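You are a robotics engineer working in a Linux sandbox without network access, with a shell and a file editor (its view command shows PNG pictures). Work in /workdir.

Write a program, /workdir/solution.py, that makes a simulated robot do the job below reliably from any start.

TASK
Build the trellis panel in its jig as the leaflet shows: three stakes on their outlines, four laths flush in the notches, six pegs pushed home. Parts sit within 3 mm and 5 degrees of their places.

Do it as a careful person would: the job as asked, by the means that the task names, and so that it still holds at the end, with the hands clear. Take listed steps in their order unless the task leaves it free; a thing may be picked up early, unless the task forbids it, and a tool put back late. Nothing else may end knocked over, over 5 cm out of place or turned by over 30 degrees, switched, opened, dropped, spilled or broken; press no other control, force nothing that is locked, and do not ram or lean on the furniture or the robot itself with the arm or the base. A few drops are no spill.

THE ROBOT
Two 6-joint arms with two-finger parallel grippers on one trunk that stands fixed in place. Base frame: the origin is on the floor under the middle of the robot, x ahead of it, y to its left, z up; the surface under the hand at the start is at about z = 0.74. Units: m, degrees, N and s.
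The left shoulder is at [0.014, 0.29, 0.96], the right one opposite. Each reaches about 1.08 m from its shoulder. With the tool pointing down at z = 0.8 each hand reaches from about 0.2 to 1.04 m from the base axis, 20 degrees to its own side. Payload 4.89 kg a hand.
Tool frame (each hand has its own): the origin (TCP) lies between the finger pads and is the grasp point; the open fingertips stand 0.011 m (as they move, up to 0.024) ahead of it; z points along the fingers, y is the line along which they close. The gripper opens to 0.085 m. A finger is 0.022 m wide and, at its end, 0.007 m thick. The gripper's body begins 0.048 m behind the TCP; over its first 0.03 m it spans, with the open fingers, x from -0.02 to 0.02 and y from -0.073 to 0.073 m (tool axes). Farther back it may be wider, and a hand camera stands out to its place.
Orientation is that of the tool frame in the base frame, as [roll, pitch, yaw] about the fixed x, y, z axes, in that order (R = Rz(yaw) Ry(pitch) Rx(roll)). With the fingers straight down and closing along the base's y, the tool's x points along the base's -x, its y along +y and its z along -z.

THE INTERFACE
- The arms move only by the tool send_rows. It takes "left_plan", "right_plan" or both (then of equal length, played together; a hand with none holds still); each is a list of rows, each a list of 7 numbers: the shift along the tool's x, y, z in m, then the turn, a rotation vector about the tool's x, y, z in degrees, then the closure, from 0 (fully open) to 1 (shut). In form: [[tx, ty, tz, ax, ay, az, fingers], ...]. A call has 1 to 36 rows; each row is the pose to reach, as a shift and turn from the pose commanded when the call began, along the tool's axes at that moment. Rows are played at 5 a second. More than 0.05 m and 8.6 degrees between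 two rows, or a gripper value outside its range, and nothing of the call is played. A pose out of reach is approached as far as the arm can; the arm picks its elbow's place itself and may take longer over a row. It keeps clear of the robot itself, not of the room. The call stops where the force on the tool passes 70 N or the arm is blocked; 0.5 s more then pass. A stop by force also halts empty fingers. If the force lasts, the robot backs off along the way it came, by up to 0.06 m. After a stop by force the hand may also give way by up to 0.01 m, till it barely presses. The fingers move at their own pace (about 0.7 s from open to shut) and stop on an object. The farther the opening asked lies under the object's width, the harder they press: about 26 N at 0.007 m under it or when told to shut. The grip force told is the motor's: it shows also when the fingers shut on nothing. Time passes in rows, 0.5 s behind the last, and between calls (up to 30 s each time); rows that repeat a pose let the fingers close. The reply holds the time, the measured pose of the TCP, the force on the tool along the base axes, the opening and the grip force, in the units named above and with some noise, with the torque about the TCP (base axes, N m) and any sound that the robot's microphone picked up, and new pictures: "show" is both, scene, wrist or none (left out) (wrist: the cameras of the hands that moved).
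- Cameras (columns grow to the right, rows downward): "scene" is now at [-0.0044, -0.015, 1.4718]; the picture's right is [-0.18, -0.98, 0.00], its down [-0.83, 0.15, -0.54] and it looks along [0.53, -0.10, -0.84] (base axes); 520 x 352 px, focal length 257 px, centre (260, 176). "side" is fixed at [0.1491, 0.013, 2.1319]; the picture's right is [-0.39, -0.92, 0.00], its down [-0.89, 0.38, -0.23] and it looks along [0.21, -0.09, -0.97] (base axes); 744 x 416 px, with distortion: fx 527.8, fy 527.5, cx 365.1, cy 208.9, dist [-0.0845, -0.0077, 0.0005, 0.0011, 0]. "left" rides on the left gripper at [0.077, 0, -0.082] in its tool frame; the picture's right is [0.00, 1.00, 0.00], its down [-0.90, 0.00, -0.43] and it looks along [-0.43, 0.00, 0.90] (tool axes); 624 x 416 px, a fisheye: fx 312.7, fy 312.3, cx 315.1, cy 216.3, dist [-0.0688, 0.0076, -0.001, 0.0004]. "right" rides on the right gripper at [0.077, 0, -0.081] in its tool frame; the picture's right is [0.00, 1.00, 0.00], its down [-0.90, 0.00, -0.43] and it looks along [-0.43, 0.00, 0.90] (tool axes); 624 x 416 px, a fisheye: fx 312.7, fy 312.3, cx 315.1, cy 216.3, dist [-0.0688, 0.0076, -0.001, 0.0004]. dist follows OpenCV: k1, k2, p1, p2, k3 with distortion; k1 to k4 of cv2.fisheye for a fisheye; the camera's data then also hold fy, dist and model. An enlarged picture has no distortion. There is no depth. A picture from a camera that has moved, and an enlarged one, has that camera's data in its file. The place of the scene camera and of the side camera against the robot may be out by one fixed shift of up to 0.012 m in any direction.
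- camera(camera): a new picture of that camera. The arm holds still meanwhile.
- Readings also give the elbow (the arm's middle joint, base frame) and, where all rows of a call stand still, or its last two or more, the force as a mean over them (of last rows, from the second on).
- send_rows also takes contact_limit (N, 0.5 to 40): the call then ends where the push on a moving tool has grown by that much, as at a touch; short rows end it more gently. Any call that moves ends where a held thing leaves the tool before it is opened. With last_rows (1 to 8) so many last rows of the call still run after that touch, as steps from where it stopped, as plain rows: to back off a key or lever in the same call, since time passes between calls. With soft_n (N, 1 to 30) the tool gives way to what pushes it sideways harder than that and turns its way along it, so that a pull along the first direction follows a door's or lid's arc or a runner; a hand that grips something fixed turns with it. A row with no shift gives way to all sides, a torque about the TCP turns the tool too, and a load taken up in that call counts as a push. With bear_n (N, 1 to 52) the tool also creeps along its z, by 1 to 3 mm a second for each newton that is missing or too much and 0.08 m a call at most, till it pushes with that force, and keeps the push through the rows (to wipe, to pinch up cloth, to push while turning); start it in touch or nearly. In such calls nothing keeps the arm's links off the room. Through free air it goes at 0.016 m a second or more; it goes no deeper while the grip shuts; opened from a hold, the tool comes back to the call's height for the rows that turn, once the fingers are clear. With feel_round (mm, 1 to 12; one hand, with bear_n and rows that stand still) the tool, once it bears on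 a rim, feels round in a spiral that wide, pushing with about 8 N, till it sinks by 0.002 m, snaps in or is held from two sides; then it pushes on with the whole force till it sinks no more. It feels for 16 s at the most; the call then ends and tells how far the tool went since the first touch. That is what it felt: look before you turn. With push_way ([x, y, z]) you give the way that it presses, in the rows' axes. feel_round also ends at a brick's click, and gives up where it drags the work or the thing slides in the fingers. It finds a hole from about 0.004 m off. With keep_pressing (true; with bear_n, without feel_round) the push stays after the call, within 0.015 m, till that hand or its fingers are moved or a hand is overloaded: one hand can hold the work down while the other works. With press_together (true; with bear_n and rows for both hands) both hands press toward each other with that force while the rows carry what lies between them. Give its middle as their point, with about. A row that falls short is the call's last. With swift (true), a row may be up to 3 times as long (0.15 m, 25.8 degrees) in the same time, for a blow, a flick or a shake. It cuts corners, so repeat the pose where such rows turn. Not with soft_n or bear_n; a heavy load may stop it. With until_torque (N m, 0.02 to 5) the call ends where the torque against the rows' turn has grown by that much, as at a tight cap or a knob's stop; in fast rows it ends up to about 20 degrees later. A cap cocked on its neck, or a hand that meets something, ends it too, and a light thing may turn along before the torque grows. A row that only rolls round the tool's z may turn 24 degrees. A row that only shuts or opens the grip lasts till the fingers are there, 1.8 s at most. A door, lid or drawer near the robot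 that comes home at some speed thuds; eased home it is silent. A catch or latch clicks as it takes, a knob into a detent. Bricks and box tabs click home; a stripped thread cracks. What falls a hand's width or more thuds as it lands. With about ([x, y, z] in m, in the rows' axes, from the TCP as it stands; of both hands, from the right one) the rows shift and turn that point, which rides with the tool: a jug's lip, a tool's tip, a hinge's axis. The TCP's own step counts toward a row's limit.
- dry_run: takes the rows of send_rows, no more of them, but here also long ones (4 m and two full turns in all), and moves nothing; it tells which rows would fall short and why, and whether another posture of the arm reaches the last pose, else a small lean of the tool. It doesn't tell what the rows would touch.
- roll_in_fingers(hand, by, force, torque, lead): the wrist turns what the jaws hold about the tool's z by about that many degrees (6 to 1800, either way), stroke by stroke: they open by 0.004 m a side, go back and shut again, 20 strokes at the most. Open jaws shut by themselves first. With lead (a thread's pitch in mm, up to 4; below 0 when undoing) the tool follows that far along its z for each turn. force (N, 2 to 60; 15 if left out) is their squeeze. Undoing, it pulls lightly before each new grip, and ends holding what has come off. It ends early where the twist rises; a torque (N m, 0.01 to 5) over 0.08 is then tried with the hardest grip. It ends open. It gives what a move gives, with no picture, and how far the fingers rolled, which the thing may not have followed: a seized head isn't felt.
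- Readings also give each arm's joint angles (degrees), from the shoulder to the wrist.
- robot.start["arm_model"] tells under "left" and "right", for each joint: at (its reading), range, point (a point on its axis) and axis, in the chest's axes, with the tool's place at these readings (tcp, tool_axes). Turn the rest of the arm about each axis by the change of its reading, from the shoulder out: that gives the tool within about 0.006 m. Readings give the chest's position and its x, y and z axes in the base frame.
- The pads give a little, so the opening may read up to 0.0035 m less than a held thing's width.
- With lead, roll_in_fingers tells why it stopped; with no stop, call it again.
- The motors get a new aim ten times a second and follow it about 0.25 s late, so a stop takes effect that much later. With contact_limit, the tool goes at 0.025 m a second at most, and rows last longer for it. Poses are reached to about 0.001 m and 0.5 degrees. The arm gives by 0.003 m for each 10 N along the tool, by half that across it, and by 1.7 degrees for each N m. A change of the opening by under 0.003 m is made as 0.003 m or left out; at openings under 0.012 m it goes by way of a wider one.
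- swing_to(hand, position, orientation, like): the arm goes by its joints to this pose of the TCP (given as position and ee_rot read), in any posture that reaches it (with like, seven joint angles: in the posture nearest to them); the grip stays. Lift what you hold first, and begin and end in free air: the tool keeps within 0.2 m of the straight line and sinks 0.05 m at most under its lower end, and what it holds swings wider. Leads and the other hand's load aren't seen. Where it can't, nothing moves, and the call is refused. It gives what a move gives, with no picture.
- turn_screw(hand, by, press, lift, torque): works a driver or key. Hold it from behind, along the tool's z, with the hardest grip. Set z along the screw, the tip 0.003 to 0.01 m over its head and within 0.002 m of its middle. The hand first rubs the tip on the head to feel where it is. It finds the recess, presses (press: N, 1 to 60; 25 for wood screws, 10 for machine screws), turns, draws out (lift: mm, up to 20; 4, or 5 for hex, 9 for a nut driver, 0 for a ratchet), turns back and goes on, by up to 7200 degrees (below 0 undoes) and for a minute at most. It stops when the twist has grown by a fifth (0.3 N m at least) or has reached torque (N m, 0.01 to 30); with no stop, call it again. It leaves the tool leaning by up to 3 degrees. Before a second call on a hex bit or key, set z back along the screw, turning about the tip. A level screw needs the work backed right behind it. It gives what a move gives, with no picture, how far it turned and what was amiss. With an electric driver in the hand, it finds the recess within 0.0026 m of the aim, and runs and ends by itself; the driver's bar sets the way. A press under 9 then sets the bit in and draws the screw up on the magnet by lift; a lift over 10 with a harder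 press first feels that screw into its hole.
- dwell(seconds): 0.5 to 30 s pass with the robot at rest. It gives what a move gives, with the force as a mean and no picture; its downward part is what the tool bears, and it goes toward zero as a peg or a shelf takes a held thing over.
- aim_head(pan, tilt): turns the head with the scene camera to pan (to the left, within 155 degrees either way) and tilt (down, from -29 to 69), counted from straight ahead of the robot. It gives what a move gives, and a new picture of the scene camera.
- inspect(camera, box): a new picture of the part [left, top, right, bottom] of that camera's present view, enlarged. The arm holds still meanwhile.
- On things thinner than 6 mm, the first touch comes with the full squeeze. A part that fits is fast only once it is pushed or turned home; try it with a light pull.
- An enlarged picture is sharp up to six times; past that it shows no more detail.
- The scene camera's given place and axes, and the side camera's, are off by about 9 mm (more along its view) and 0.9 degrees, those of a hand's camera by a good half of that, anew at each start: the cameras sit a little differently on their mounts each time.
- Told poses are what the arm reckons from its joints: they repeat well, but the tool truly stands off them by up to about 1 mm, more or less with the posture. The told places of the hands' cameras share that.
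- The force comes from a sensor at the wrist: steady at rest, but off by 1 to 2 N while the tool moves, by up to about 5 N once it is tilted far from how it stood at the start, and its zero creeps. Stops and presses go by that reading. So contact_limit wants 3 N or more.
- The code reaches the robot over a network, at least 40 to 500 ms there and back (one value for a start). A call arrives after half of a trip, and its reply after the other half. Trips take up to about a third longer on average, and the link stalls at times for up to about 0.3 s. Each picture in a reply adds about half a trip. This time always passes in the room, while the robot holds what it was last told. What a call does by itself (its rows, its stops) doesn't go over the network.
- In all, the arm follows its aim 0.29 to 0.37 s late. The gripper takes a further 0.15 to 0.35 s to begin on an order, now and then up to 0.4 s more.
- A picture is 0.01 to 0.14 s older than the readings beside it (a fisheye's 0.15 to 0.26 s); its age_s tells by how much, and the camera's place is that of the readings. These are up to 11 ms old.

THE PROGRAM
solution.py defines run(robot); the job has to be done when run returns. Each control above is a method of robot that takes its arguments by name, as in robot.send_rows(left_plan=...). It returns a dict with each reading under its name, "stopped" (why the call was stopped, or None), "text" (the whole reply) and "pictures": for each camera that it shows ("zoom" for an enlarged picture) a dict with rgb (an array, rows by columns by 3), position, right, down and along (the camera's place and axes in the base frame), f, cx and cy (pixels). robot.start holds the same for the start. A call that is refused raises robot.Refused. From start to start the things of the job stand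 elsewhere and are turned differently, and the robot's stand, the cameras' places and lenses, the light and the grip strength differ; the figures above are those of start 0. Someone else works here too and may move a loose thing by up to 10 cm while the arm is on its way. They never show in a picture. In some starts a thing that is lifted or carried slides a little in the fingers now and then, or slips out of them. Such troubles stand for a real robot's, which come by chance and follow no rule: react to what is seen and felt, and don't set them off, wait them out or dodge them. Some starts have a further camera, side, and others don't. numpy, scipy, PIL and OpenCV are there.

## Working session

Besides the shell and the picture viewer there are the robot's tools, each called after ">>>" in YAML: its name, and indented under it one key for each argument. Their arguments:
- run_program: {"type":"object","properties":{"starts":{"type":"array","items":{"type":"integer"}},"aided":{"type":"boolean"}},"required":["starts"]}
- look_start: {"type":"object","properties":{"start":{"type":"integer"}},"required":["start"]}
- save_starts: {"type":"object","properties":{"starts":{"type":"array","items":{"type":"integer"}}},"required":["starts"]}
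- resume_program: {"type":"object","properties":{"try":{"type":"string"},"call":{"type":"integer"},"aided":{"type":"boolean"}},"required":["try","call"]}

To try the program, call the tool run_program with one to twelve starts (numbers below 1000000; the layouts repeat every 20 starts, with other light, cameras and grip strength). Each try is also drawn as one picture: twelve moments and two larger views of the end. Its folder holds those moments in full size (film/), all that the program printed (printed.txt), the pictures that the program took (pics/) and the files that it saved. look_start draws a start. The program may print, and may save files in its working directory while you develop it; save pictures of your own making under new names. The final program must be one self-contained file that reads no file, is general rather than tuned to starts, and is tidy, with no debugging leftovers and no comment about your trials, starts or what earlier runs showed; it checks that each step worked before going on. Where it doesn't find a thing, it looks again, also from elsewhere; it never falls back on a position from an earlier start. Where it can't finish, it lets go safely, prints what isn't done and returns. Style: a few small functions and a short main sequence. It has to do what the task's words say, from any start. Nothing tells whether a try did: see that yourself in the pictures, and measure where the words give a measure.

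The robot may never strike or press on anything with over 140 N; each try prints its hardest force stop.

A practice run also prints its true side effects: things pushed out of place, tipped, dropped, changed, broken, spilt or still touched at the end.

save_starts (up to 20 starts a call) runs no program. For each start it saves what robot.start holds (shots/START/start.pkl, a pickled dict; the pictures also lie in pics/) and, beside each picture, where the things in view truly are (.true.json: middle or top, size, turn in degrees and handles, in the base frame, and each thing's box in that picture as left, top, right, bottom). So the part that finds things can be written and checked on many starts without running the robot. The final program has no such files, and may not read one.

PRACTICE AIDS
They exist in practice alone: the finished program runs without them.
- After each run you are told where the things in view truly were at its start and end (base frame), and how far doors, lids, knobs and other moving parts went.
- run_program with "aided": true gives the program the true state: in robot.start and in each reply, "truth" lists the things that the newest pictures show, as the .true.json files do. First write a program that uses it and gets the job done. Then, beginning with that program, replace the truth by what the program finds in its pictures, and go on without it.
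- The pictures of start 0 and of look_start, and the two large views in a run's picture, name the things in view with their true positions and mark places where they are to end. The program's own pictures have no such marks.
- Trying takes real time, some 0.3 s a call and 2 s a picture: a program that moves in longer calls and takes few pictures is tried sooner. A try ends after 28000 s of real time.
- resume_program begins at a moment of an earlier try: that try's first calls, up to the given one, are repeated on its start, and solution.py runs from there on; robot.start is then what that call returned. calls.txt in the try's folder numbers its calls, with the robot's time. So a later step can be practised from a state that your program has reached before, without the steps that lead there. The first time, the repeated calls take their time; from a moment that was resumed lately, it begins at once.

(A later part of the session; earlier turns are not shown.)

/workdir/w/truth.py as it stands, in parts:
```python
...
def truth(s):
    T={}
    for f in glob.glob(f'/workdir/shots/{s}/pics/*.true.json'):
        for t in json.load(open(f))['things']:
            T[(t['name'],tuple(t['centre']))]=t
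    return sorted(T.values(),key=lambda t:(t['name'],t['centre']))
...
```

```bash
cd /workdir && cat src/e_cell.py src/f_plan.py
```

```text
# ---------------------------------------------------------------- the workplace

SIGHTS = ((0, 0.27, 0, 15, 0), (0, 0.2, 0, -22, 0), (0.08, 0.17, -30, 0, 15), (0.04, 0.19, -80, -20, 0),
          (0, 0.2, -90, 10, 0), (-0.08, 0.17, 30, 0, -15), (-0.04, 0.19, 80, -20, 0), (0, 0.2, 90, 25, 0))
NO_LOAD = np.empty((0, 3))
Find = namedtuple("Find", "part place views")


class Cell:
    """The two hands, what stands in their way, and the parts that are built in so far."""

    def __init__(self, robot):
        self.hands = [Hand(robot, "left"), Hand(robot, "right")]
        self.active, self.leaflet, self.last_seen = None, pose(x=2), np.array([0.4, 0, TABLE])
        self.built, self.failed_grips, self.vain_searches = [], [], 0
        self.overview = self.as_built = None

    @property
    def jig(self):
        return self.hands[0].jig

    def nearest_hand(self, point):
        return self.hands[int(point[1] < 0)]

    def allows(self, hand, place, points):
        """Whether the hand reaches the pose with these points of it clear of the leaflet."""
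        back, aside, up = apply(inv(self.leaflet) @ place, points).T
        inside = (abs(aside) < 0.23) & (up < 0.28) & (abs(back - 0.0965) < 0.104 - 0.364 * up)
        return hand.margin(place) > 0 and not inside.any()

    def near(self, hand, *places):
        """The first of these poses that is allowed, or else the nearest allowed one at the same height."""
        points = hand_points(WIDE)
        ways = unit((apply(places[0], (0, 0, 0.242)) - hand.shoulder) * (1, 1, 0)), np.array([1, 0, 0])
        shifts = sorted(np.arange(-0.5, 0.3, 0.01), key=abs)
        options = (pose(*shift * way) @ place for shift in shifts for place in places for way in ways)
        return next((option for option in options if self.allows(hand, option, points)), hand.home)

    def travel(self, hand, goal, load=NO_LOAD):
        """Takes the hand up, across and down to the goal, with the other hand out of its way."""
        if self.active not in (None, hand):
            self.park()
        self.active = hand
        points = np.vstack([hand_points(hand.opening), load])

        def lifted(place, x=None):
            rise = max(TABLE + 0.055 - apply(place, points)[:, 2].min(), 0)
            return pose(0 if x is None else x - place[0, 3], 0, rise) @ place

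        start, end = lifted(hand.pose), lifted(goal)
        stops = [[start, end]] + [[start, lifted(start, x), lifted(end, x), end] for x in (0.56, 0.48, 0.42)]
        routes = [[lifted(place) for leg in zip(via, via[1:]) for place in hand.path(*leg, 0.04)] for via in stops]
        if start[2, 3] > hand.pose[2, 3] + 0.002:
            hand.move(start, 0.02)
        hand.play(min(routes, key=lambda route: sum(not self.allows(hand, place, points) for place in route)))
        if end[2, 3] > goal[2, 3] + 0.001:
            hand.move(goal, 0.02)

    def park(self):
        if self.active:
            self.travel(self.active, self.active.home)
        self.active = None

    def look_from(self, hand, *places):
        self.travel(hand, self.near(hand, *places))
        hand.set_fingers(WIDE)
        return hand.look()

    def look_down(self, point, distance=0.38, yaw=0):
        return self.look_from(self.nearest_hand(point), aimed(point, distance, yaw, 10))

    def get_bearings(self):
        """Finds the jig and the leaflet, and calibrates both hands' cameras on the jig."""
        for hand in self.hands:
            hand.move(self.near(hand, pose(*hand.pose[:2, 3], TABLE + 0.36)))
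            self.travel(hand, hand.home)
        for hand in self.hands:
            if not any(self.find_jig(hand, y) for y in (0, -0.2, 0.2)):
                raise Failed(f"the {hand.name} hand's camera can't make out the jig")

    def find_jig(self, hand, y):
        view = self.look_from(hand, aimed((0.62, y, TABLE), 0.48, 0, 10))
        jig, match = spot_jig(view)
        if match < 0.6:
            return False
        hand.mat_colour, centre = mat_colour(view, jig), jig[:3, 3]
        self.leaflet = spot_leaflet(self.look_from(hand, aimed(centre + (0.1, 0.04, 0), 0.46, 0, 10)), jig)
        views = [self.look_from(hand, aimed(centre + (-0.02, aside, 0), *sight)) for aside, *sight in SIGHTS]
        mount, jig, quality = calibrate(views, hand.mount)
        note("calibrated", hand.name, jig[:3, 3] * 1000, heading(jig), quality, self.leaflet[:3, 3], heading(self.leaflet))
        if quality > 0.62:
            hand.mount, hand.jig = mount, jig
        return quality > 0.62

    def on_jig(self, points):
        return np.all(abs(apply(inv(self.jig), points)[..., :2]) < (0.2, 0.08), -1)

    def off_jig(self, points):
        return ~self.on_jig(points)

    def loose(self, points):
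        """Where the overview may show a loose part: off the jig, or where it has changed since the last part went in."""
        change = [np.log((self.overview.sample(self.overview.rgb[..., channel], points) + 15)
                         / (self.as_built.sample(self.as_built.rgb[..., channel], points) + 15)) for channel in range(3)]
        return np.maximum(self.off_jig(points), ramp(np.abs(change).max(0), 0.1, 0.2))

    def survey(self):
        self.overview = self.look_down(self.jig[:3, 3])
        self.as_built = self.as_built or self.overview

    def record(self, part, seat):
        self.built.append((part, seat))
        self.as_built, self.failed_grips, self.vain_searches = None, [], 0

    def is_built(self, part, place):
        return any(kind is part and same_spot(part, self.jig @ seat, place) for kind, seat in self.built)

    def sightings(self, part):
        """Rough poses of loose parts with their scores, from the jig outward; after a vain search, from other sides."""
        spots = part.spot(self.overview, self.loose)
        yield from sorted(spots, key=lambda spot: norm(spot[0][:2, 3] - self.jig[:2, 3]) - self.on_jig(spot[0][:3, 3]))
        yaw, distance = ((0, 0.38), (50, 0.3), (-50, 0.3))[self.vain_searches % 3]
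        lookouts = self.jig[:3, 3] + lattice((-0.18, 0.06), (-0.36, 0, 0.36), [-PLATE]).reshape(-1, 3)
        for point in sorted(lookouts, key=lambda point: norm(point - self.last_seen)):
            spots = part.spot(self.look_down(point, distance, yaw), (lambda points: 1) if yaw else self.off_jig)
            yield from sorted(spots, key=lambda spot: -spot[1])

    def finds(self, part):
        """The loose parts of a kind, examined one by one. Doubtful sightings are examined if nothing else is found."""
        seen, doubtful = [], []

        def examined(roughs):
            for rough in roughs:
                if not any(same_spot(part, other, rough) for other in seen) and not self.is_built(part, rough):
                    find = self.examine(part, rough)
                    seen.append(find.place if find else rough)
                    yield from [find] if find else []

        found = False
        for rough, score in self.sightings(part):
            if score > 0.84 or (self.on_jig(rough[:3, 3]) and not self.vain_searches):
                for find in examined([rough]):
                    found = True
                    yield find
            else:
                doubtful.append((rough, score))
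        if not found:
            yield from examined(rough for rough, _ in sorted(doubtful, key=lambda spot: -spot[1])[:16])

    def examine(self, part, rough):
        """Looks at a spot from three sides; gives the loose part that is there, if any."""
        point = rough[:3, 3]
        views = [self.look_from(self.nearest_hand(point), *(aimed(point, part.viewing_distance, yaw, pitch)
                                                            for pitch in (-22, 0, 20))) for yaw in (70, 0, -70)]
        place, match = recognise(part, views, rough)
        note("examined", part.name, rough[:3, 3] * 1000, *(() if place is None else (place[:3, 3] * 1000, heading(place), place[2, :3])), match)
        return Find(part, place, views) if match > 0.5 and not self.is_built(part, place) else None

    def intruder(self, part, seat):
        """A peg that lies on the jig, or stands where the part is to go."""
        def in_the_way(place, margin):
            gap = abs(offset(self.jig @ seat, place)[0]) - part.extent
            return self.on_jig(place[:3, 3]) or np.all(gap[:2] < margin)

        finds = (self.examine(PEG, rough) for rough, _ in PEG.spot(self.overview, self.loose) if in_the_way(rough, 0.025))
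        return next((find for find in finds if find and in_the_way(find.place, 0.016)), None)

    def floor(self, views, points):
        """How high things may stand under these points: the jig and the panel are known, bare mat is seen."""
        ground = points * (1, 1, 0) + (0, 0, TABLE)
        bare = np.any([view.sample(view.mat, ground) > 0.5 for view in views], 0)
        local = apply(inv(self.jig), ground)
        height = TABLE + PLATE + jig_height(local)
        height[(height < TABLE + 0.001) & ~bare] = TABLE + 0.028
        for part, seat in self.built:
            under = np.all(abs(apply(inv(seat), local)[..., :2]) < part.extent[:2], -1)
            height[under] = np.maximum(height[under], TABLE + PLATE + seat[2, 3] + part.extent[2])
        return height


def same_spot(part, place, other):
    shift = pose(yaw=-heading(place))[:2, :2] @ (other - place)[:2, 3]
    return np.all(abs(shift) < part.extent[:2] + 0.003)


# ---------------------------------------------------------------- planning a move

Plan = namedtuple("Plan", "cost find hand grip opening target")
NO_PLAN = Plan(np.inf, *[None] * 5)
CLEAN, BEARABLE = 6, 30


def blocked(cell, views, place, points):
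    """How many of the hand's points would stand inside something."""
    points = apply(place, points)
    return np.sum(points[:, 2] < cell.floor(views, points))


def strain(hand, place):
    return 0.004 * abs(heading(place)) + 15 * max(0.07 - hand.margin(place), 0) + 1 - place[2, 2]


def pick_options(cell, find):
    """The ways to take a part, the cheapest first. Grips like one that has failed cost more."""
    options = []
    for spare, tightness in ((0.012, 0), (0.005, 1)):
        points = hand_points(find.part.width + spare)
        for grip, cost in find.part.grips(find.place):
            cost += tightness + 2 * blocked(cell, find.views, grip, points)
            for failed in cell.failed_grips:
                if same_spot(find.part, find.place, failed):
                    alike = norm(offset(failed, grip)[0]) < 0.012 and abs(failed[:3, 1] @ grip[:3, 1]) > 0.9
                    cost += 20 if alike else 8
            options += [Plan(cost + strain(hand, grip), find, hand, grip, find.part.width + spare, None)
                        for hand in cell.hands if cell.allows(hand, grip, points)]
    return sorted(options, key=lambda option: option.cost)


def plan_move(cell, find, targets, target_views=()):
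    """The cheapest way to take a part to one of the poses that targets gives for a hand."""
    points, best = hand_points(find.part.width + 0.008), NO_PLAN
    short = pose(z=0.008 if find.part is PEG and not target_views else 0)
    for option in pick_options(cell, find):
        for target in targets(option.hand) if option.cost < best.cost else ():
            goal = target @ inv(find.place) @ option.grip
            cost = option.cost + strain(option.hand, goal)
            if cost < best.cost and goal[2, 2] > 0.7 and cell.allows(option.hand, goal, points):
                if not blocked(cell, target_views, short @ goal, points):
                    best = option._replace(cost=cost, target=target)
    return best


def plan_seating(cell, find, seat):
    return plan_move(cell, find, lambda hand: [hand.jig @ seat @ pose(yaw=yaw) for yaw in find.part.turns])


def plan_aside(cell, find, seat=None):
    """The cheapest way to put a part on bare mat in front of the jig, so that it can go to its seat from there."""
    part, front = find.part, np.array([cell.jig[0, 3] - 0.17, 0, TABLE])
    views = [cell.look_down(front, 0.33)]
    attitude = np.eye(4) if find.place[2, 2] > 0.7 else frame(find.place[:3, :3], 0)
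    attitude[2, 3] = 0.0005 - apply(attitude, part.corners)[:, 2].min()
    room = lattice(*[np.arange(-half, half, 0.008) for half in part.extent + 0.024]).reshape(-1, 3)

    def suits(target):
        free = cell.floor(views, apply(target, room)).max() < TABLE + 0.001
        return free and (seat is None or plan_seating(cell, Find(part, target, views), seat).cost < CLEAN)

    for back, aside in itertools.product((0, -0.05), (0, -0.07, 0.07, -0.14, 0.14)):
        targets = list(filter(suits, (pose(*front + (back, aside, 0), yaw) @ attitude for yaw in range(0, 360, 30))))
        plan = plan_move(cell, find, lambda hand: targets, views)
        if plan is not NO_PLAN:
            return plan
    return NO_PLAN


def choose(cell, part, seat):
    """The loose part to go on with: one that has fallen on the jig or can go straight in, else the freest."""
    finds = []
    for find in cell.finds(part):
        if cell.on_jig(find.place[:3, 3]) or plan_seating(cell, find, seat).cost < CLEAN:
            return find
        finds.append(find)
    if not finds:
        cell.vain_searches += 1
        raise Failed(f"no loose {part.name} was found")
    return min(finds, key=lambda find: (pick_options(cell, find) + [NO_PLAN])[0].cost)
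```

```bash
cd /workdir && cat src/g_job.py src/dev.py mk.sh mkres.py w/lg.py; ls; ls x w
```

```text
# ---------------------------------------------------------------- handling a part

AIM_SHIFTS = ((0, 0), (0, 0), (0.0012, 0), (-0.0012, 0), (0, 0.0012), (0, -0.0012))


def pick(cell, plan):
    """Takes the part after a last look; gives its pose in the hand."""
    hand, (part, place, views) = plan.hand, plan.find
    cell.travel(hand, pose(z=0.05) @ plan.grip)
    hand.set_fingers(plan.opening)
    view = hand.look()
    match = fit(part, [view], place, (0.002, 0.002, 0.002, 2, 2, 2), (6, 3, 2))[2].mean()
    note("hover", match)
    if match < 0.5:
        raise Failed(f"the {part.name} is no longer where it was")
    refined = fit(part, [view, *views], place, (0.002, 0.002, 0.0005, 0.1, 0.1, 1), (4, 2))[0]
    grip = refined @ inv(place) @ plan.grip
    hand.settle(pose(z=0.02) @ grip)
    if hand.feel(grip, step=0.003) < 0.004:
        held = inv(hand.pose) @ refined
        hand.set_fingers(0)
        note("grip", (grip[2, 3] - hand.pose[2, 3]) * 1000, hand.opening, hand.reply[hand.name + "_grasp_force"])
        if hand.holds(part):
            hand.rise(0.02, 0.007)
            return held
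    cell.failed_grips.append(grip)
    raise Failed(f"the {hand.name} hand didn't get hold of the {part.name}")


def bring(cell, plan, held, height):
    plan.hand.check_grip(plan.find.part)
    cell.travel(plan.hand, pose(z=height) @ plan.target @ inv(held), apply(held, plan.find.part.corners))


def put_down(cell, plan, held):
    bring(cell, plan, held, 0.02)
    plan.hand.feel(plan.target @ inv(held), 3, 0.001)
    plan.hand.check_grip(plan.find.part)


def line_up(hand, part, held, target):
    """Sees how the part lies in the fingers and where a peg's hole is; gives both poses."""
    view = hand.look()
    hand.check_grip(part)
    place, match = best_fit(part, [view], [hand.pose @ held], part.play_in_hand, whole=False)
    note("in hand", offset(hand.pose @ held, place)[0] * 1000, offset(hand.pose @ held, place)[1], match)
    if match < 0.5:
        raise Failed(f"the {part.name} has shifted in the fingers")
    if part is PEG:
        hole, _, hits = fit(HOLE, [view], target, (0.003, 0.003, 0.0001, 0.1, 0.1, 0.1), (6, 3, 2))
        note("hole", (hole - target)[:3, 3] * 1000, hits.mean())
        target = hole if hits.mean() > 0.6 else target
    return inv(hand.pose) @ place, target


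def insert(cell, plan, held):
    """Lowers the held part into its seat. A stick that catches is rubbed round; a part that misses is aimed anew."""
    hand, part = plan.hand, plan.find.part
    for shift in AIM_SHIFTS:
        bring(cell, plan, held, 0.035)
        held, target = line_up(hand, part, held, plan.target)
        goal = pose(*shift) @ target @ inv(held)
        hand.settle(pose(z=part.extent[2] + 0.004) @ goal)
        height = hand.feel(goal, 6, 0.001)
        note("lowered", offset(goal, hand.pose)[0] * 1000)
        if part is not PEG and height > 0.002:
            hand.play([pose(*step) @ hand.pose for step in circle(0.001, count=8)] * 2 + [hand.pose] * 3, bear_n=12)
            height = hand.pose[2, 3] - goal[2, 3]
            note("rubbed", offset(goal, hand.pose)[0] * 1000)
        hand.check_grip(part)
        if height < part.extent[2] - 0.004:
            return
        hand.rise(0.015)
    raise Failed(f"the {part.name} doesn't go into its place")


def carry(cell, plan, finish):
    """Takes a part, finishes with it as given and lets go. If that fails, the part is put back where it lay."""
    hand, part, held = plan.hand, plan.find.part, None
    try:
        held = pick(cell, plan)
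        finish(cell, plan, held)
    except Failed:
        if held is not None and hand.holds(part):
            put_down(cell, plan._replace(target=plan.find.place), held)
        raise
    finally:
        cell.last_seen = plan.find.place[:3, 3]
        hand.set_fingers(max(part.width + 0.008, hand.opening))
        hand.rise(0.04)


def poise(cell, spot):
    """Brings shut fingertips over the point that spot gives for a hand; gives the hand and its pose at a touch."""
    for yaw, hand in itertools.product((0, 90, -90), sorted(cell.hands, key=lambda hand: hand is not cell.active)):
        goal = pose(*spot(hand), yaw) @ pose(z=fingertip(0))
        if cell.allows(hand, goal, hand_points(0)):
            cell.travel(hand, pose(z=0.03) @ goal)
            hand.set_fingers(0)
            hand.settle(pose(z=0.015) @ goal)
            return hand, goal
    raise Failed("neither hand reaches the part")


def press_home(cell, part, seat):
    """Presses on the part's top, and checks by the fingertips' height that the part is there and fully down."""
    for along in part.press_points:
        hand, goal = poise(cell, lambda hand: apply(hand.jig @ seat, (along, 0, part.extent[2])))
        for push in (20, 40):
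            height = hand.feel(goal, push, 0.004 + 0.0003 * push)
            note("pressed", push, height * 1000, hand.reply[hand.name + "_ft_force"][2])
            if height < 0.0015:
                break
        hand.rise(0.025)
        if not -0.004 < height < 0.002:
            raise Failed(f"the {part.name}'s top is {1000 * height:+.0f} mm from its place")


def drag(cell, find):
    """Draws a part that can't be gripped where it lies toward free space, under the shut fingertips."""
    body = apply(find.place, find.part.corners)
    way = min(circle(0.025, count=12), key=lambda way: cell.floor(find.views, np.vstack([body + way, body + 1.5 * way])).sum())
    note("drag", way * 1000)
    hand, goal = poise(cell, lambda hand: (*apply(find.place, (find.part.hold, 0, 0))[:2], body[:, 2].max()))
    hand.feel(goal, 4, 0.004)
    hand.move(pose(*way) @ hand.pose, 0.003, bear_n=6)
    hand.rise(0.025)
    cell.failed_grips.clear()


# ---------------------------------------------------------------- the job

STEPS = [*((STAKE, pose(0, v, 0.008)) for v in ROWS),
         *((DRILLED_LATH, pose(u, 0, 0.008, 90)) for u in DRILLED),
         *((LONG_LATH, pose(u, 0, 0.008, 90)) for u in NOTCHES if u not in DRILLED),
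         *((PEG, pose(u, v, 0.015)) for u in DRILLED for v in ROWS)]


def work_toward(cell, part, seat):
    """Seats a part, or else makes the one move that has to come first. Gives whether the part is home."""
    cell.survey()
    intruder = part is not PEG and cell.intruder(part, seat)
    find = intruder or choose(cell, part, seat)
    direct = NO_PLAN if intruder else plan_seating(cell, find, seat)
    aside = NO_PLAN if direct.cost < CLEAN else plan_aside(cell, find, None if intruder else seat)
    note("plans", *[(round(p.cost, 1), p.hand.name, round(heading(p.grip)), round(p.grip[2, 2], 2), p.opening) for p in (direct, aside) if p.hand], direct is NO_PLAN)
    if direct.cost < min(aside.cost + CLEAN, BEARABLE):
        carry(cell, direct, insert)
        press_home(cell, part, seat)
        return True
    if aside.cost < BEARABLE:
        carry(cell, aside, put_down)
        cell.last_seen = aside.target[:3, 3]
    else:
        drag(cell, find)
    return False


def build_in(cell, part, seat):
    for _ in range(12):
        try:
            if work_toward(cell, part, seat):
                return cell.record(part, seat)
        except Failed as trouble:
            print(f"{part.name}: {trouble}")
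            note("FAILED", trouble)
            if cell.vain_searches > 2:
                break
    raise Failed(f"a {part.name} could not be built in")


def run(robot):
    cell = Cell(robot)
    try:
        cell.get_bearings()
        for part, seat in STEPS:
            build_in(cell, part, seat)
        print("The panel is built.")
    except Failed as trouble:
        print(f"Stopped, as {trouble}. Not in place:", ", ".join(part.name for part, _ in STEPS[len(cell.built):]))
    with contextlib.suppress(Failed):
        cell.park()


import pickle as _pk, time as _tm
np.set_printoptions(precision=2, suppress=True, linewidth=170)
class _Rec:
    def __init__(s, robot):
        s.robot = robot; s.start = robot.start; s.Refused = robot.Refused; s.log = []; s.add('start', {}, robot.start)
    def add(s, n, kw, r):
        q = dict(r); q['pictures'] = {c: {k: (cv2.imencode('.png', v)[1] if k == 'rgb' else v) for k, v in p.items()} for c, p in r.get('pictures', {}).items()}
        s.log.append((n, kw, q))
    def __getattr__(s, n):
        def f(**kw):
            r = getattr(s.robot, n)(**kw); s.add(n, kw, r)
            if r.get('stopped') and 'as much as was asked' not in r['stopped']: note('!!stop', r['stopped'][:150])
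            if 'sound' in r['text'] or 'heard' in r['text']: note('!!sound', [l for l in r['text'].split('\n') if 'sound' in l or 'heard' in l])
            return r
        return f
_NOTES = open('notes.txt', 'w')
def note(*a):
    print(len(REC.log) - 1, *[round(float(x), 3) if isinstance(x, (float, np.floating)) else x[:50] if isinstance(x, str) and 'as was asked' in x else x for x in a], file=_NOTES, flush=True)
_run = run
_init = Cell.__init__
def _keep(s, robot):
    global CELL
    CELL = s; _init(s, robot)
Cell.__init__ = _keep
def run(robot):
    global REC
    REC = rec = _Rec(robot)
    try: _run(rec)
    finally:
        _pk.dump(rec.log, open('log.pkl', 'wb'))
        _pk.dump({h.name: (h.mount, h.jig, h.mat_colour) for h in CELL.hands} | {'leaflet': CELL.leaflet}, open('cal.pkl', 'wb'))
        note('end', rec.log[-1][2]['clock'])
cd /workdir; cat src/[a-g]_*.py src/${1:-dev.py} > solution.py; python -m py_compile solution.py
"""mkres.py RUN CALL SCRIPT : solution.py that restores the calibration of RUN and runs SCRIPT's exp(cell)"""
import sys,pickle,glob,numpy as np
run,call,script=sys.argv[1],int(sys.argv[2]),sys.argv[3]
d='/workdir/runs/'+run
L=pickle.load(open(d+'/log.pkl','rb')); cal=pickle.load(open(d+'/cal.pkl','rb'))
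s0=L[0][2]
clos={h:([0.0]+[k[h+'_plan'][-1][6] for n,k,r in L[:call+1] if k.get(h+'_plan')])[-1] for h in('left','right')}
tl=lambda a: None if a is None else np.asarray(a).tolist()
base={'arm_model':s0['arm_model'],'chest position':s0['chest position']}
pics={h:{k:(tl(v) if not isinstance(v,str) else v) for k,v in s0['pictures'][h].items() if k in('right','down','along','position')} for h in('left','right')}
src=''.join(open(f).read() for f in sorted(glob.glob('/workdir/src/[a-g]_*.py')))+open('/workdir/src/dev.py').read()
src+=f'''
def _run(robot):
    robot.start = dict(robot.start) | {base!r} | {{'pictures': {pics!r}}}
    cell = Cell(robot)
    cal = {({h:[tl(x) for x in cal[h]] for h in('left','right')})!r}
    for hand in cell.hands:
        hand.mount, hand.jig, hand.mat_colour = map(np.array, cal[hand.name]); hand.closure = {clos!r}[hand.name]
    cell.leaflet = np.array({tl(cal['leaflet'])!r})
    exp(cell)
'''+open(script).read()
open('/workdir/solution.py','w').write(src)
import pickle,cv2,numpy as np,glob
def log(run):
    f=glob.glob(f'/workdir/runs/{run}*/log.pkl')[0] if '/' not in run else run
    L=pickle.load(open(f,'rb'))
    for n,kw,r in L:
        for p in r['pictures'].values():
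            p['rgb']=cv2.imdecode(p['rgb'],1)
    return L
import os
from core import *
from mont import mont
class Run:
    def __init__(s,run):
        s.dir=glob.glob(f'/workdir/runs/{run}')[0] if '_' in run else glob.glob(f'/workdir/runs/{run}*')[0]
        s.L=pickle.load(open(s.dir+'/log.pkl','rb')); s.cal=pickle.load(open(s.dir+'/cal.pkl','rb'))
    def pics(s,a=0,b=10**9): return [i for i,(n,k,r) in enumerate(s.L) if r['pictures'] and a<=i<=b and i>0]
    def view(s,i):
        r=s.L[i][2]; h=[k for k in r['pictures'] if k in('left','right')][0]; p=dict(r['pictures'][h]); p['rgb']=cv2.imdecode(p['rgb'],1)
        v=View(p,hpose(r,h),r[h+'_width'],s.cal[h][0],s.cal[h][2]); v.name=h; v.jig=s.cal[h][1]; return v
def crop(v,centre,size,k,things=()):
    im=cv2.resize(v.picture['rgb'],None,fx=k,fy=k,interpolation=cv2.INTER_CUBIC)
    for part,place,col in things:
        p,a=contour(part,place,v)
        for q in v.project(p): cv2.circle(im,tuple(np.int32((q+.5)*k*16-8)),20,col,-1,cv2.LINE_AA,4)
    c=np.clip(v.project(centre),size/2,np.array([624,416])-size/2); x,y=np.int32((c-size/2)*k)
    return im[y:y+size*k,x:x+size*k]
class _Fake:
    def __init__(s,start): s.start=start
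def mkcell(R,built=0):
    c=Cell(_Fake(R.L[0][2]))
    for h in c.hands: h.mount,h.jig,h.mat_colour=R.cal[h.name]
    c.leaflet=R.cal['leaflet']; c.built=STEPS[:built]
    return c
__pycache__
mk.sh
mkres.py
pics
runs
shots
solution.py
src
src_v1
start0
w
x
w:
C.pkl
C2.pkl
a.png
b.png
ba.py
base.py
cam.py
col.py
core.py
data.py
ds.py
f.png
lay.py
lg.py
meas.py
mont.py
sc0.png
sc1.png
sc2.png
sc3.png
t1.py
t2.py
t3.py
t4.py
t5.py
truth.py
v1.py
x.npy
z0.png
z1.png
z2.png

x:
e1.py
```

```bash
cd /workdir && cat w/core.py w/mont.py w/truth.py w/lay.py x/e1.py; ls runs; ls runs/011_start7 | head -20; ls shots | head -30
```

```text
import glob
for _f in sorted(glob.glob('/workdir/src/[a-g]_*.py')): exec(compile(open(_f).read(),_f,'exec'))
np.set_printoptions(precision=2, suppress=True, linewidth=170)
def hpose(r,name):
    roll,pitch,yaw=r[name+'_ee_rot']; return pose(*r[name+'_position'],yaw,pitch,roll)@TOOL_AXES
def note(*a): pass
import cv2,numpy as np
def mont(ims,cols,out,scale=1,labels=None):
    H=max(i.shape[0] for i in ims);W=max(i.shape[1] for i in ims)
    t=[]
    for k,i in enumerate(ims):
        c=np.zeros((H,W,3),np.uint8);c[:i.shape[0],:i.shape[1]]=i[:,:,::-1] if i.ndim==3 else i[:,:,None]
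        if scale!=1:c=cv2.resize(c,None,fx=scale,fy=scale,interpolation=cv2.INTER_AREA if scale<1 else cv2.INTER_CUBIC)
        cv2.putText(c,str(k if labels is None else labels[k]),(4,18),0,.6,(0,255,255),1);t.append(c)
    while len(t)%cols:t.append(t[0]*0)
    cv2.imwrite(out,np.vstack([np.hstack(t[i:i+cols]) for i in range(0,len(t),cols)]))
import json,glob
def truth(s):
    T={}
    for f in glob.glob(f'/workdir/shots/{s}/pics/*.true.json'):
        for t in json.load(open(f))['things']:
            T[(t['name'],tuple(t['centre']))]=t
    return sorted(T.values(),key=lambda t:(t['name'],t['centre']))
if __name__=='__main__':
  for s in range(20):
    print('--',s)
    T=truth(s)
    for n in sorted({t['name'] for t in T}):
        if n in('masking tape',):continue
        print('  ',n[:9],' '.join('(%d,%d,%d%s)'%(t['centre'][0]*1000,t['centre'][1]*1000,t['yaw'],'' if t['tilt']==0 else ' tilt%s'%t['tilt']) for t in T if t['name']==n),{(tuple(t['size']),tuple(t['foot_top_z'])) for t in T if t['name']==n} if s<3 else {t['foot_top_z'][0] for t in T if t['name']==n})
from truth import truth
import numpy as np,cv2
from mont import mont
ims=[]
for s in range(20):
    T=truth(s); im=np.full((330,460,3),235,np.uint8); k=380
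    px=lambda x,y:(int((230-y*k)*16),int(((1.05-x)*k)*16))
    for t in T:
        n=t['name']; c=t['centre']; sz=t['size']; a=np.radians(t['yaw'])
        col={'notched stake':(160,80,30),'drilled lath':(200,170,40),'long lath':(150,150,90),'wooden peg':(255,0,0),'peg holder':(90,60,160)}.get(n,(120,120,120))
        if n=='wooden peg': cv2.circle(im,px(*c[:2]),int(.007*k*16),col if t['tilt']==0 else (255,0,255),-1,16,4); continue
        R=np.array([[np.cos(a),-np.sin(a)],[np.sin(a),np.cos(a)]])
        P=[np.array(c[:2])+R@np.array([i*sz[0]/2,j*sz[1]/2]) for i,j in((1,1),(1,-1),(-1,-1),(-1,1))]
        cv2.polylines(im,[np.int32([px(*p) for p in P])],True,col,1,16,4)
        if s==0: print(n,c,sz,t['yaw'],t['foot_top_z'])
    cv2.rectangle(im,(0,0),(459,329),(0,0,0),1)
    ims.append(im)
mont(ims,4,'/tmp/a.png')
def exp(cell):
    hand = cell.hands[0]
    note(hand.pose[:3,3])
    hand.set_fingers(0)
    for limit in (5, 15, 30):
      for v in (-0.06, 0, 0.06):
        top = hand.jig @ pose(-0.075, v, 0.016 + fingertip(0), -90)
        hand.settle(pose(z=0.015) @ top)
        hand.feel(pose(z=-0.004 - limit * 0.0003) @ top, limit, 0.0015)
        note(limit, v, offset(top, hand.pose)[0] * 1000, hand.force, hand.reply['stopped'])
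        hand.rise(0.015)
002_start0
003_start0
004_start0
005_start0
005_start1
005_start2
005_start3
005_start4
005_start5
005_start6
005_start7
005_start8
005_start9
006_start11
006_start12
006_start13
006_start15
006_start18
006_start19
007_start12
008_start0
009_start0
009_start1
009_start2
009_start3
009_start4
009_start8
010_start1
011_start0
011_start1
011_start11
011_start18
011_start5
011_start7
cal.pkl
calls.txt
film
film.png
log.pkl
notes.txt
pics
printed.txt
solution.py
0
1
10
11
12
13
14
15
16
17
18
19
2
3
4
5
6
7
8
9
```

```bash
cd /workdir && head -c 6000 runs/011_start7/notes.txt; echo; cat runs/011_start7/printed.txt | head
```

```text
26 calibrated left [647.5  -90.15 751.57] 89.867 0.75 [ 0.82 -0.09  0.74] 4.0
47 calibrated right [647.73 -90.22 752.01] 89.989 0.738 [ 0.82 -0.08  0.74] 4.0
55 examined stake [491.66 -61.08 748.  ] [489.68 -57.98 747.85] 90.218 [ 0. -0.  1.] 0.738
55 plans (np.float64(0.7), 'right', -90, np.float64(1.0), 0.032) False
58 hover 0.996
64 grip 0.745 0.02 19.6
69 in hand [-0.31 -0.1   0.32] [-0.   -0.11 -0.35] 0.992
74 lowered [ 0.4   0.06 -0.18]
84 pressed 20 0.279 0.6
92 pressed 20 0.38 1.4
103 examined stake [ 770.81 -335.15  748.  ] [ 773.51 -337.35  747.06] -90.86 [-0.    0.13  0.99] 0.845
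111 examined stake [ 420.64 -133.54  748.  ] [ 420.63 -131.61  747.83] 87.443 [ 0. -0.  1.] 0.787
111 plans (np.float64(0.7), 'right', -93, np.float64(1.0), 0.032) False
114 hover 0.996
120 grip -0.43 0.02 19.8
125 in hand [-0.14  0.05  0.06] [-0.   -0.58 -0.22] 0.984
130 lowered [ 0.2   0.37 -0.  ]
139 pressed 20 0.378 -0.1
147 pressed 20 0.28 19.3
158 examined peg [553.94 -45.75 754.  ] [555.97 -46.06 753.85] 0.569 [ 0. -0.  1.] 0.667
164 examined peg [ 556.94 -156.75  754.  ] [ 556.42 -155.75  753.53] -39.075 [-0.31 -0.25  0.92] 0.92
170 examined stake [ 769.94 -333.75  748.  ] [ 773.16 -337.52  747.89] -90.747 [0. 0. 1.] 0.721
170 plans (np.float64(0.7), 'right', 89, np.float64(1.0), 0.032) False
174 hover 0.973
180 grip 0.191 0.02 19.1
186 in hand [-0.36 -0.42 -0.17] [-0.   -0.21 -0.23] 0.975
191 lowered [-0.1   0.2   0.04]
200 pressed 20 0.478 1.5
208 pressed 20 0.38 1.1
220 examined drilled lath [604.43 209.53 748.  ] [604.28 209.52 747.75] 179.409 [0. 0. 1.] 0.984
220 plans (np.float64(0.2), 'right', -1, np.float64(1.0), 0.032) False
224 hover 1.0
230 grip -0.559 0.02 19.9
235 in hand [-0.47  0.52  0.81] [-0.   -0.05 -0.19] 0.972
239 lowered [ 0.05 -0.36  0.26]
248 pressed 20 -0.022 0.6
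256 pressed 20 0.378 -0.1
270 examined drilled lath [636.12 427.7  748.  ] [636.91 427.39 747.79] 133.632 [0. 0. 1.] 0.935
270 plans (np.float64(0.2), 'left', -46, np.float64(1.0), 0.032) False
273 hover 0.995
279 grip -0.295 0.02 20.1
284 in hand [ 0.69 -0.33  1.93] [-0.    0.56 -0.05] 0.94
289 lowered [-0.19 -0.2   0.43]
299 pressed 20 -0.527 17.5
307 pressed 20 -0.43 0.9
318 examined peg [ 558.57 -156.41  754.  ] [ 556.42 -155.76  753.56] -0.3 [-0.39  0.01  0.92] 0.878
322 plans (np.float64(0.1), 'left', -2, np.float64(1.0), 0.026000000000000002) True
325 hover 0.952
331 grip -0.138 0.014 19.5
350 examined long lath [645.74 162.09 748.  ] [644.42 163.63 747.85] -175.27 [0. 0. 1.] 0.967
350 plans (np.float64(0.0), 'right', 5, np.float64(1.0), 0.032) False
354 hover 1.0
360 grip 0.274 0.02 19.3
365 in hand [-0.36 -0.19  0.41] [ 0.   -0.05  0.18] 0.975
370 lowered [0.28 0.1  0.2 ]
379 pressed 20 0.079 1.3
387 pressed 20 0.178 1.9
399 examined long lath [627.97 274.38 748.  ] [627.78 275.69 747.69] -13.483 [-0.  0.  1.] 0.989
399 plans (np.float64(0.1), 'left', -13, np.float64(1.0), 0.032) False
402 hover 0.992
408 grip -0.382 0.02 19.7
413 in hand [ 0.14 -0.32  0.92] [ 0.   -0.01 -0.07] 0.914
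418 lowered [-0.   -0.16  0.46]
428 pressed 20 -0.176 0.5
436 pressed 20 -0.278 0.3
447 examined peg [505.15 -46.89 754.  ] [496.21 -46.99 746.97] 1.252 [-1.    0.   -0.01] 0.87
455 examined peg [475.15   1.11 754.  ] [477.98   0.04 753.52] 0.26 [0. 0. 1.] 0.833
455 plans (np.float64(0.0), 'right', 0, np.float64(1.0), 0.026000000000000002) False
459 hover 0.882
465 grip -0.18 0.014 20.2
470 in hand [0.44 0.25 0.39] [0.02 0.07 0.01] 1.0
470 hole [ 0.32  0.32 -0.01] 1.0
475 lowered [-0.07  0.42  0.11]
484 pressed 20 0.378 1.8
494 examined peg [504.11 -46.98 754.  ] [496.29 -47.08 747.1 ] 0.846 [-1.   -0.   -0.01] 0.889
500 examined peg [ 498.11 -310.98  754.  ] [ 500.75 -306.76  754.02] 0.824 [-0. -0.  1.] 0.875
500 plans (np.float64(0.0), 'right', 0, np.float64(1.0), 0.026000000000000002) False
503 hover 0.971
509 grip -0.275 0.014 20.0
514 in hand [-0.03 -0.2   0.32] [0.36 0.23 0.05] 1.0
514 hole [ 0.44  0.55 -0.01] 1.0
519 lowered [-0.63  0.4  -0.05]
528 pressed 20 0.378 2.1
538 examined peg [503.64 -47.69 754.  ] [496.39 -46.93 747.19] 0.561 [-1.    0.   -0.02] 0.897
544 examined peg [ 500.64 -379.19  754.  ] [ 503.99 -374.22  753.81] 0.606 [-0. -0.  1.] 0.872
544 plans (np.float64(0.0), 'right', 0, np.float64(1.0), 0.026000000000000002) False
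547 hover 0.912
553 grip -0.324 0.014 20.2
558 in hand [-0.08  0.11  0.05] [0.07 0.28 0.05] 1.0
558 hole [ 0.42  0.35 -0.01] 1.0
563 lowered [ 0.02  0.62 -0.08]
572 pressed 20 0.378 0.7
582 examined peg [ 456.48 -375.69  754.  ] [ 460.29 -372.03  753.95] 0.594 [-0. -0.  1.] 0.975
582 plans (np.float64(0.0), 'right', 0, np.float64(1.0), 0.026000000000000002) False
585 hover 0.971
591 grip -0.772 0.014 20.1
596 in hand [ 0.07 -0.07  0.03] [ 0.31 -0.13  0.04] 1.0
596 hole [ 0.31  0.86 -0.01] 1.0
601 lowered [-0.06 -0.17 -0.25]
610 pressed 20 0.18 1.9
620 examined peg [ 448.69 -502.53  754.  ] [ 451.06 -497.58  754.19] 0.335 [-0.  0.  1.] 0.8
620 plans (np.float64(0.0), 'right', 0, np.float64(1.0), 0.026000000000000002) False
623 hover 0.941
629 grip 0.102 0.014 19.3
634 in hand [ 0.57  0.11 -0.06] [-0.37  0.32 -0.  ] 1.0
634 hole [ 0.22  0.66 -0.01] 1.0
639 lowered [ 0.02 -0.37 -0.06]
648 pressed 20 -0.02 18.8
658 examined peg [504.16 -47.47 754.  ] [496.39 -46.93 746.74] 0.783 [-1.    0.   -0.02] 0.907
668 examined peg [738.82 -95.96 754.  ] [ 711.73 -106.12  763.93] -4.936 [-1.   -0.    0.03] 0.182
674 examined peg [555.82 -94.46 754.  ] [ 575.66 -114.32  755.61] 172.287 [-0.57  0.19  0.8 ] 0.221
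690 examined peg [735.03 -81.71 754.  ] [710.25 -72.92 765.23] -0.863 [-0.67  0.02  0.74] 0.25
693 plans (np.float64(11.1), 'right', 1, np.float64(0.53), 0.026000000000000002) (np.float64(0.0), 'left', 1, np.float64(1.0), 0.026000000000000002) False
696 hover 0.955
702 grip 0.069 0.014 19.7
719 examined peg [485.91  -1.79 754.  ] [477.61   1.19 746.65] 1.083 [-1.    0.   -0.01] 0.889
734 examined peg [734.38 -83.83 754.  ] [711.75 -74.62 765.06] 9.219 [-0.99  0.02 -0.12] 0.154
744 examined 
peg: the right hand didn't get hold of the peg
Stopped, as a peg could not be built in. Not in place: peg
```

```bash
cd /workdir && grep -v -E "hover|grip|in hand|lowered|pressed|hole" runs/011_start1/notes.txt | cut -c1-170 | head -70; echo; grep -v -E "hover|grip|in hand|lowered|pressed|hole" runs/011_start11/notes.txt | cut -c1-170 | sed -n 18,45p
```

```text
26 calibrated left [697.82 -40.26 752.63] 90.006 0.748 [0.9  0.03 0.74] -8.0
47 calibrated right [697.97 -40.9  752.85] 89.826 0.756 [0.9  0.01 0.74] -6.0
55 examined stake [571.78  -9.22 748.  ] [570.78  -2.15 748.44] 90.695 [ 0.   -0.15  0.99] 0.807
55 plans (np.float64(4.7), 'left', -89, np.float64(0.99), 0.032) False
106 examined stake [521.37  54.48 748.  ] [519.65  55.07 747.95] 88.676 [ 0.   -0.13  0.99] 0.897
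106 plans (np.float64(4.7), 'right', 89, np.float64(0.99), 0.032) False
127 rubbed [ 0.25 -0.72 -0.65]
158 examined stake [476.03 -26.3  748.  ] [476.64 -23.93 747.97] 90.107 [ 0.   -0.12  0.99] 0.825
158 plans (np.float64(4.7), 'left', -90, np.float64(0.99), 0.032) False
208 examined drilled lath [647.77 260.58 748.  ] [645.83 261.41 748.21] -179.836 [-0. -0.  1.] 0.99
208 plans (np.float64(1.4), 'left', 0, np.float64(1.0), 0.025) False
260 examined drilled lath [654.74 322.22 748.  ] [654.2  323.68 748.18] 4.734 [0. 0. 1.] 0.148
266 examined drilled lath [639.74 445.22 748.  ] [638.53 445.33 748.11] -83.476 [0. 0. 1.] 0.938
266 plans (np.float64(0.3), 'left', -83, np.float64(1.0), 0.032) False
313 examined peg [ 806.82 -129.89  754.  ] [ 804.05 -127.25  754.13] 0.135 [0. 0. 1.] 0.986
317 plans (np.float64(0.5), 'right', 0, np.float64(1.0), 0.026000000000000002) True
344 examined long lath [664.08 205.12 748.  ] [662.64 207.51 748.15] 179.496 [0. 0. 1.] 0.984
344 plans (np.float64(0.0), 'left', -1, np.float64(1.0), 0.032) False
393 examined long lath [635.41 319.32 748.  ] [632.08 321.83 748.47] 4.725 [ 0. -0.  1.] 0.934
393 plans (np.float64(0.0), 'left', 5, np.float64(1.0), 0.032) False
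442 examined peg [524.01   1.8  754.  ] [526.64   0.85 754.12] 1.28 [-0. -0.  1.] 0.986
442 plans (np.float64(0.0), 'right', 0, np.float64(1.0), 0.026000000000000002) False
481 examined peg [ 514.74 -200.01  754.  ] [ 517.14 -196.43  753.98] 0.797 [-0.  0.  1.] 1.0
481 plans (np.float64(0.0), 'right', 0, np.float64(1.0), 0.026000000000000002) False
519 examined peg [ 568.37 -285.4   754.  ] [ 570.62 -280.71  754.06] 2.364 [ 0. -0.  1.] 0.986
519 plans (np.float64(0.0), 'right', 0, np.float64(1.0), 0.026000000000000002) False
558 examined peg [ 876.25 -264.61  754.  ] [ 874.28 -259.57  754.21] 1.275 [-0.  0.  1.] 0.964
558 plans (np.float64(0.1), 'right', 15, np.float64(1.0), 0.026000000000000002) False
597 examined peg [ 521.08 -350.02  754.  ] [ 523.64 -345.88  754.14] 1.041 [-0. -0.  1.] 0.929
597 plans (np.float64(0.0), 'right', 0, np.float64(1.0), 0.026000000000000002) False
609 !!stop stopped in row 7 (right hand): the held thing left the tool; the commanded pose is now the measured one
611 FAILED stopped in row 7 (right hand): the held thing left the tool
622 examined peg [ 453.02 -254.61  754.  ] [ 454.04 -258.08  753.89] -0.207 [-0. -0.  1.] 0.973
622 plans (np.float64(0.0), 'right', 0, np.float64(1.0), 0.026000000000000002) False
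662 examined peg [785.33 -49.39 754.  ] [771.78 -58.16 753.98] 0.152 [ 0. -0.  1.] 0.105
680 examined peg [786.18 -34.59 754.  ] [761.24 -56.4  765.66] -8.839 [-0.99 -0.01 -0.15] 0.244
686 examined peg [587.94 -45.56 754.  ] [588.75 -53.92 747.08] -15.235 [-1. -0. -0.] 0.808
692 examined peg [ 784.68 -108.09  754.  ] [ 761.85 -130.18  766.42] -0.549 [-0.99  0.   -0.12] 0.321
698 examined peg [ 725.15 -295.15  754.  ] [ 722.55 -307.04  761.7 ] -145.611 [-1. -0. -0.] 0.19
704 examined peg [ 785.05 -124.57  754.  ] [ 771.99 -133.15  754.02] -1.524 [0. 0. 1.] 0.289
710 examined peg [ 611.33 -124.39  754.  ] [ 623.99 -137.41  759.67] 137.245 [-0.69 -0.04  0.72] 0.377
716 examined peg [ 598.78 -294.24  754.  ] [ 599.29 -301.71  752.7 ] -0.187 [-0.22 -0.02 -0.98] 0.368
723 examined peg [1029.18  445.41  754.  ] [1048.95  419.39  760.94] 129.654 [-0.63  0.13  0.76] 0.45
725 plans (np.float64(30.2), 'right', -15, np.float64(0.53), 0.019) (np.float64(24.6), 'left', -15, np.float64(1.0), 0.026000000000000002) False
732 !!stop stopped in row 3 (left hand): the held thing left the tool; the commanded pose is now the measured one
734 FAILED stopped in row 3 (left hand): the held thing left the tool
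743 examined peg [705.53 -43.66 754.  ] [690.46 -55.35 769.87] -0.049 [-0.05  0.05  1.  ] 0.276
749 examined peg [588.53 -75.16 754.  ] [582.94 -75.81 747.3 ] -15.162 [-1.   -0.   -0.01] 0.924
749 plans (np.float64(5.1), 'right', -15, np.float64(0.53), 0.026000000000000002) False
759 FAILED the right hand didn't get hold of the peg
768 examined peg [713.58 -23.3  754.  ] [724.25  -5.94 784.96] 178.928 [-1.   -0.    0.05] 0.175
774 examined peg [590.58 -77.3  754.  ] [583.28 -75.68 747.27] -15.781 [-1.   -0.    0.01] 0.927
774 plans (np.float64(5.1), 'right', -16, np.float64(0.53), 0.026000000000000002) False
784 FAILED the right hand didn't get hold of the peg
794 examined peg [590.49 -76.76 754.  ] [583.21 -75.91 747.04] -15.39 [-1. -0.  0.] 0.836
808 examined peg [593.34 -84.12 754.  ] [582.99 -75.73 747.73] -15.495 [-1.   -0.   -0.02] 0.909
808 plans (np.float64(5.1), 'right', -15, np.float64(0.53), 0.026000000000000002) False
818 FAILED the right hand didn't get hold of the peg
827 examined peg [590.25 -76.75 754.  ] [583.05 -75.81 747.41] -15.131 [-1. -0. -0.] 0.891
827 plans (np.float64(5.1), 'right', -15, np.float64(0.53), 0.026000000000000002) False
837 FAILED the right hand didn't get hold of the peg
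846 examined peg [ 777.8  -180.58  754.  ] [ 765.94 -190.53  772.16] -176.093 [-0.99  0.   -0.12] 0.593
852 examined peg [590.3  -77.08 754.  ] [583.13 -75.71 747.48] -15.519 [-1.   -0.   -0.01] 0.855
852 plans (np.float64(5.1), 'right', -16, np.float64(0.53), 0.026000000000000002) False
862 FAILED the right hand didn't get hold of the peg
871 examined peg [590.53 -77.32 754.  ] [583.26 -75.78 747.14] -15.551 [-1. -0.  0.] 0.964
871 plans (np.float64(5.1), 'right', -16, np.float64(0.53), 0.026000000000000002) False
881 FAILED the right hand didn't get hold of the peg
890 examined peg [590.17 -76.83 754.  ] [582.83 -75.74 747.76] -15.074 [-1.  0.  0.] 0.891
890 plans (np.float64(5.1), 'right', -15, np.float64(0.53), 0.026000000000000002) False

398 examined peg [ 690.1  -175.08  754.  ] [ 687.09 -171.93  753.92] -0.617 [0. 0. 1.] 0.893
398 plans (np.float64(0.1), 'right', 15, np.float64(1.0), 0.026000000000000002) False
438 examined peg [ 414.62 -280.55  754.  ] [ 415.42 -276.86  753.96] 0.777 [-0.  0.  1.] 0.905
438 plans (np.float64(0.0), 'right', 0, np.float64(1.0), 0.026000000000000002) False
478 examined peg [ 515.03 -385.96  754.  ] [ 514.52 -380.08  753.92] -0.117 [0. 0. 1.] 0.918
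478 plans (np.float64(0.0), 'right', 0, np.float64(1.0), 0.026000000000000002) False
515 examined peg [ 527.56 -216.16  754.  ] [ 526.75 -227.37  746.45] 94.774 [-1.   -0.    0.02] 0.698
521 examined peg [ 439.06 -381.16  754.  ] [ 439.52 -377.65  753.84] 0.061 [ 0. -0.  1.] 0.952
521 plans (np.float64(0.0), 'right', 0, np.float64(1.0), 0.026000000000000002) False
563 examined peg [ 461.17 -226.08  754.  ] [ 459.62 -227.67  753.92] -0.369 [0. 0. 1.] 0.833
563 plans (np.float64(0.3), 'right', -75, np.float64(1.0), 0.026000000000000002) False
603 examined peg [ 527.19 -215.77  754.  ] [ 526.76 -227.4   746.6 ] 94.342 [-1.   -0.   -0.01] 0.642
614 examined peg [638.63   3.93 754.  ] [616.05  -5.62 754.05] -0.244 [-0. -0.  1.] 0.108
620 examined peg [458.63   2.43 754.  ] [472.93 -10.37 761.69] 174.554 [-0.67  0.12  0.73] 0.263
629 examined peg [ 523.55 -217.63  754.  ] [ 526.6  -227.3   746.44] 93.847 [-1.   -0.   -0.01] 0.667
641 examined peg [634.52 -55.46 754.  ] [621.23 -78.64 756.79] -0.093 [-0.08  0.01  1.  ] 0.342
648 examined peg [634.52  18.04 754.  ] [623.21  28.13 754.07] -1.176 [0. 0. 1.] 0.108
652 plans (np.float64(21.8), 'right', 94, np.float64(0.53), 0.026000000000000002) (np.float64(0.4), 'right', 94, np.float64(1.0), 0.026000000000000002) False
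681 examined peg [387.72  -0.69 754.  ] [378.8   -0.4  746.29] 4.136 [-1.    0.   -0.01] 0.962
696 examined peg [456.64   1.76 754.  ] [471.69 -12.42 767.27] 0.121 [-0.16  0.01 -0.99] 0.181
705 examined peg [634.3  -54.51 754.  ] [611.49 -48.54 764.81] 14.793 [-1.  -0.  -0.1] 0.154
712 examined peg [634.3   18.99 754.  ] [617.5   26.73 767.07] 25.644 [-0.99 -0.04 -0.13] 0.218
722 examined peg [639.39   3.34 754.  ] [619.32  -5.35 754.06] -0.988 [-0.  0.  1.] 0.139
730 examined peg [388.29   6.4  754.  ] [379.04  -0.01 746.61] 3.916 [-1.    0.   -0.01] 0.923
732 plans (np.float64(21.1), 'left', 4, np.float64(0.53), 0.026000000000000002) (np.float64(0.1), 'right', 4, np.float64(1.0), 0.026000000000000002) False
761 examined peg [386.15 -70.19 754.  ] [377.53 -69.58 746.42] -26.093 [-1.    0.05 -0.01] 0.927
778 examined peg [637.74   4.55 754.  ] [611.53  -4.32 765.08] -9.21 [-0.99 -0.01 -0.13] 0.192
784 examined peg [757.74 144.05 754.  ] [755.99 137.54 789.85] -147.613 [-0.74  0.24  0.62] 0.412
```

```bash
cd /workdir/w && python lay.py >/dev/null; python -c "
from truth import truth
for s in range(20):
    T=truth(s); j=[t for t in T if 'jig' in t['name']][0]['centre']
    P=[(round((t['centre'][1]-j[1])*1000),round(-(t['centre'][0]-j[0])*1000),t['tilt'],round(t['centre'][2]*1000)) for t in T if t['name']=='wooden peg']
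    print(s,[p for p in P if (abs(p[0])<250 and abs(p[1])<135) or p[2]>0], len(P))
"
```

```text
Traceback (most recent call last):
  File "<string>", line 4, in <module>
    T=truth(s); j=[t for t in T if 'jig' in t['name']][0]['centre']
                  ~~~~~~~~~~~~~~~~~~~~~~~~~~~~~~~~~~~~^^^
IndexError: list index out of range
```

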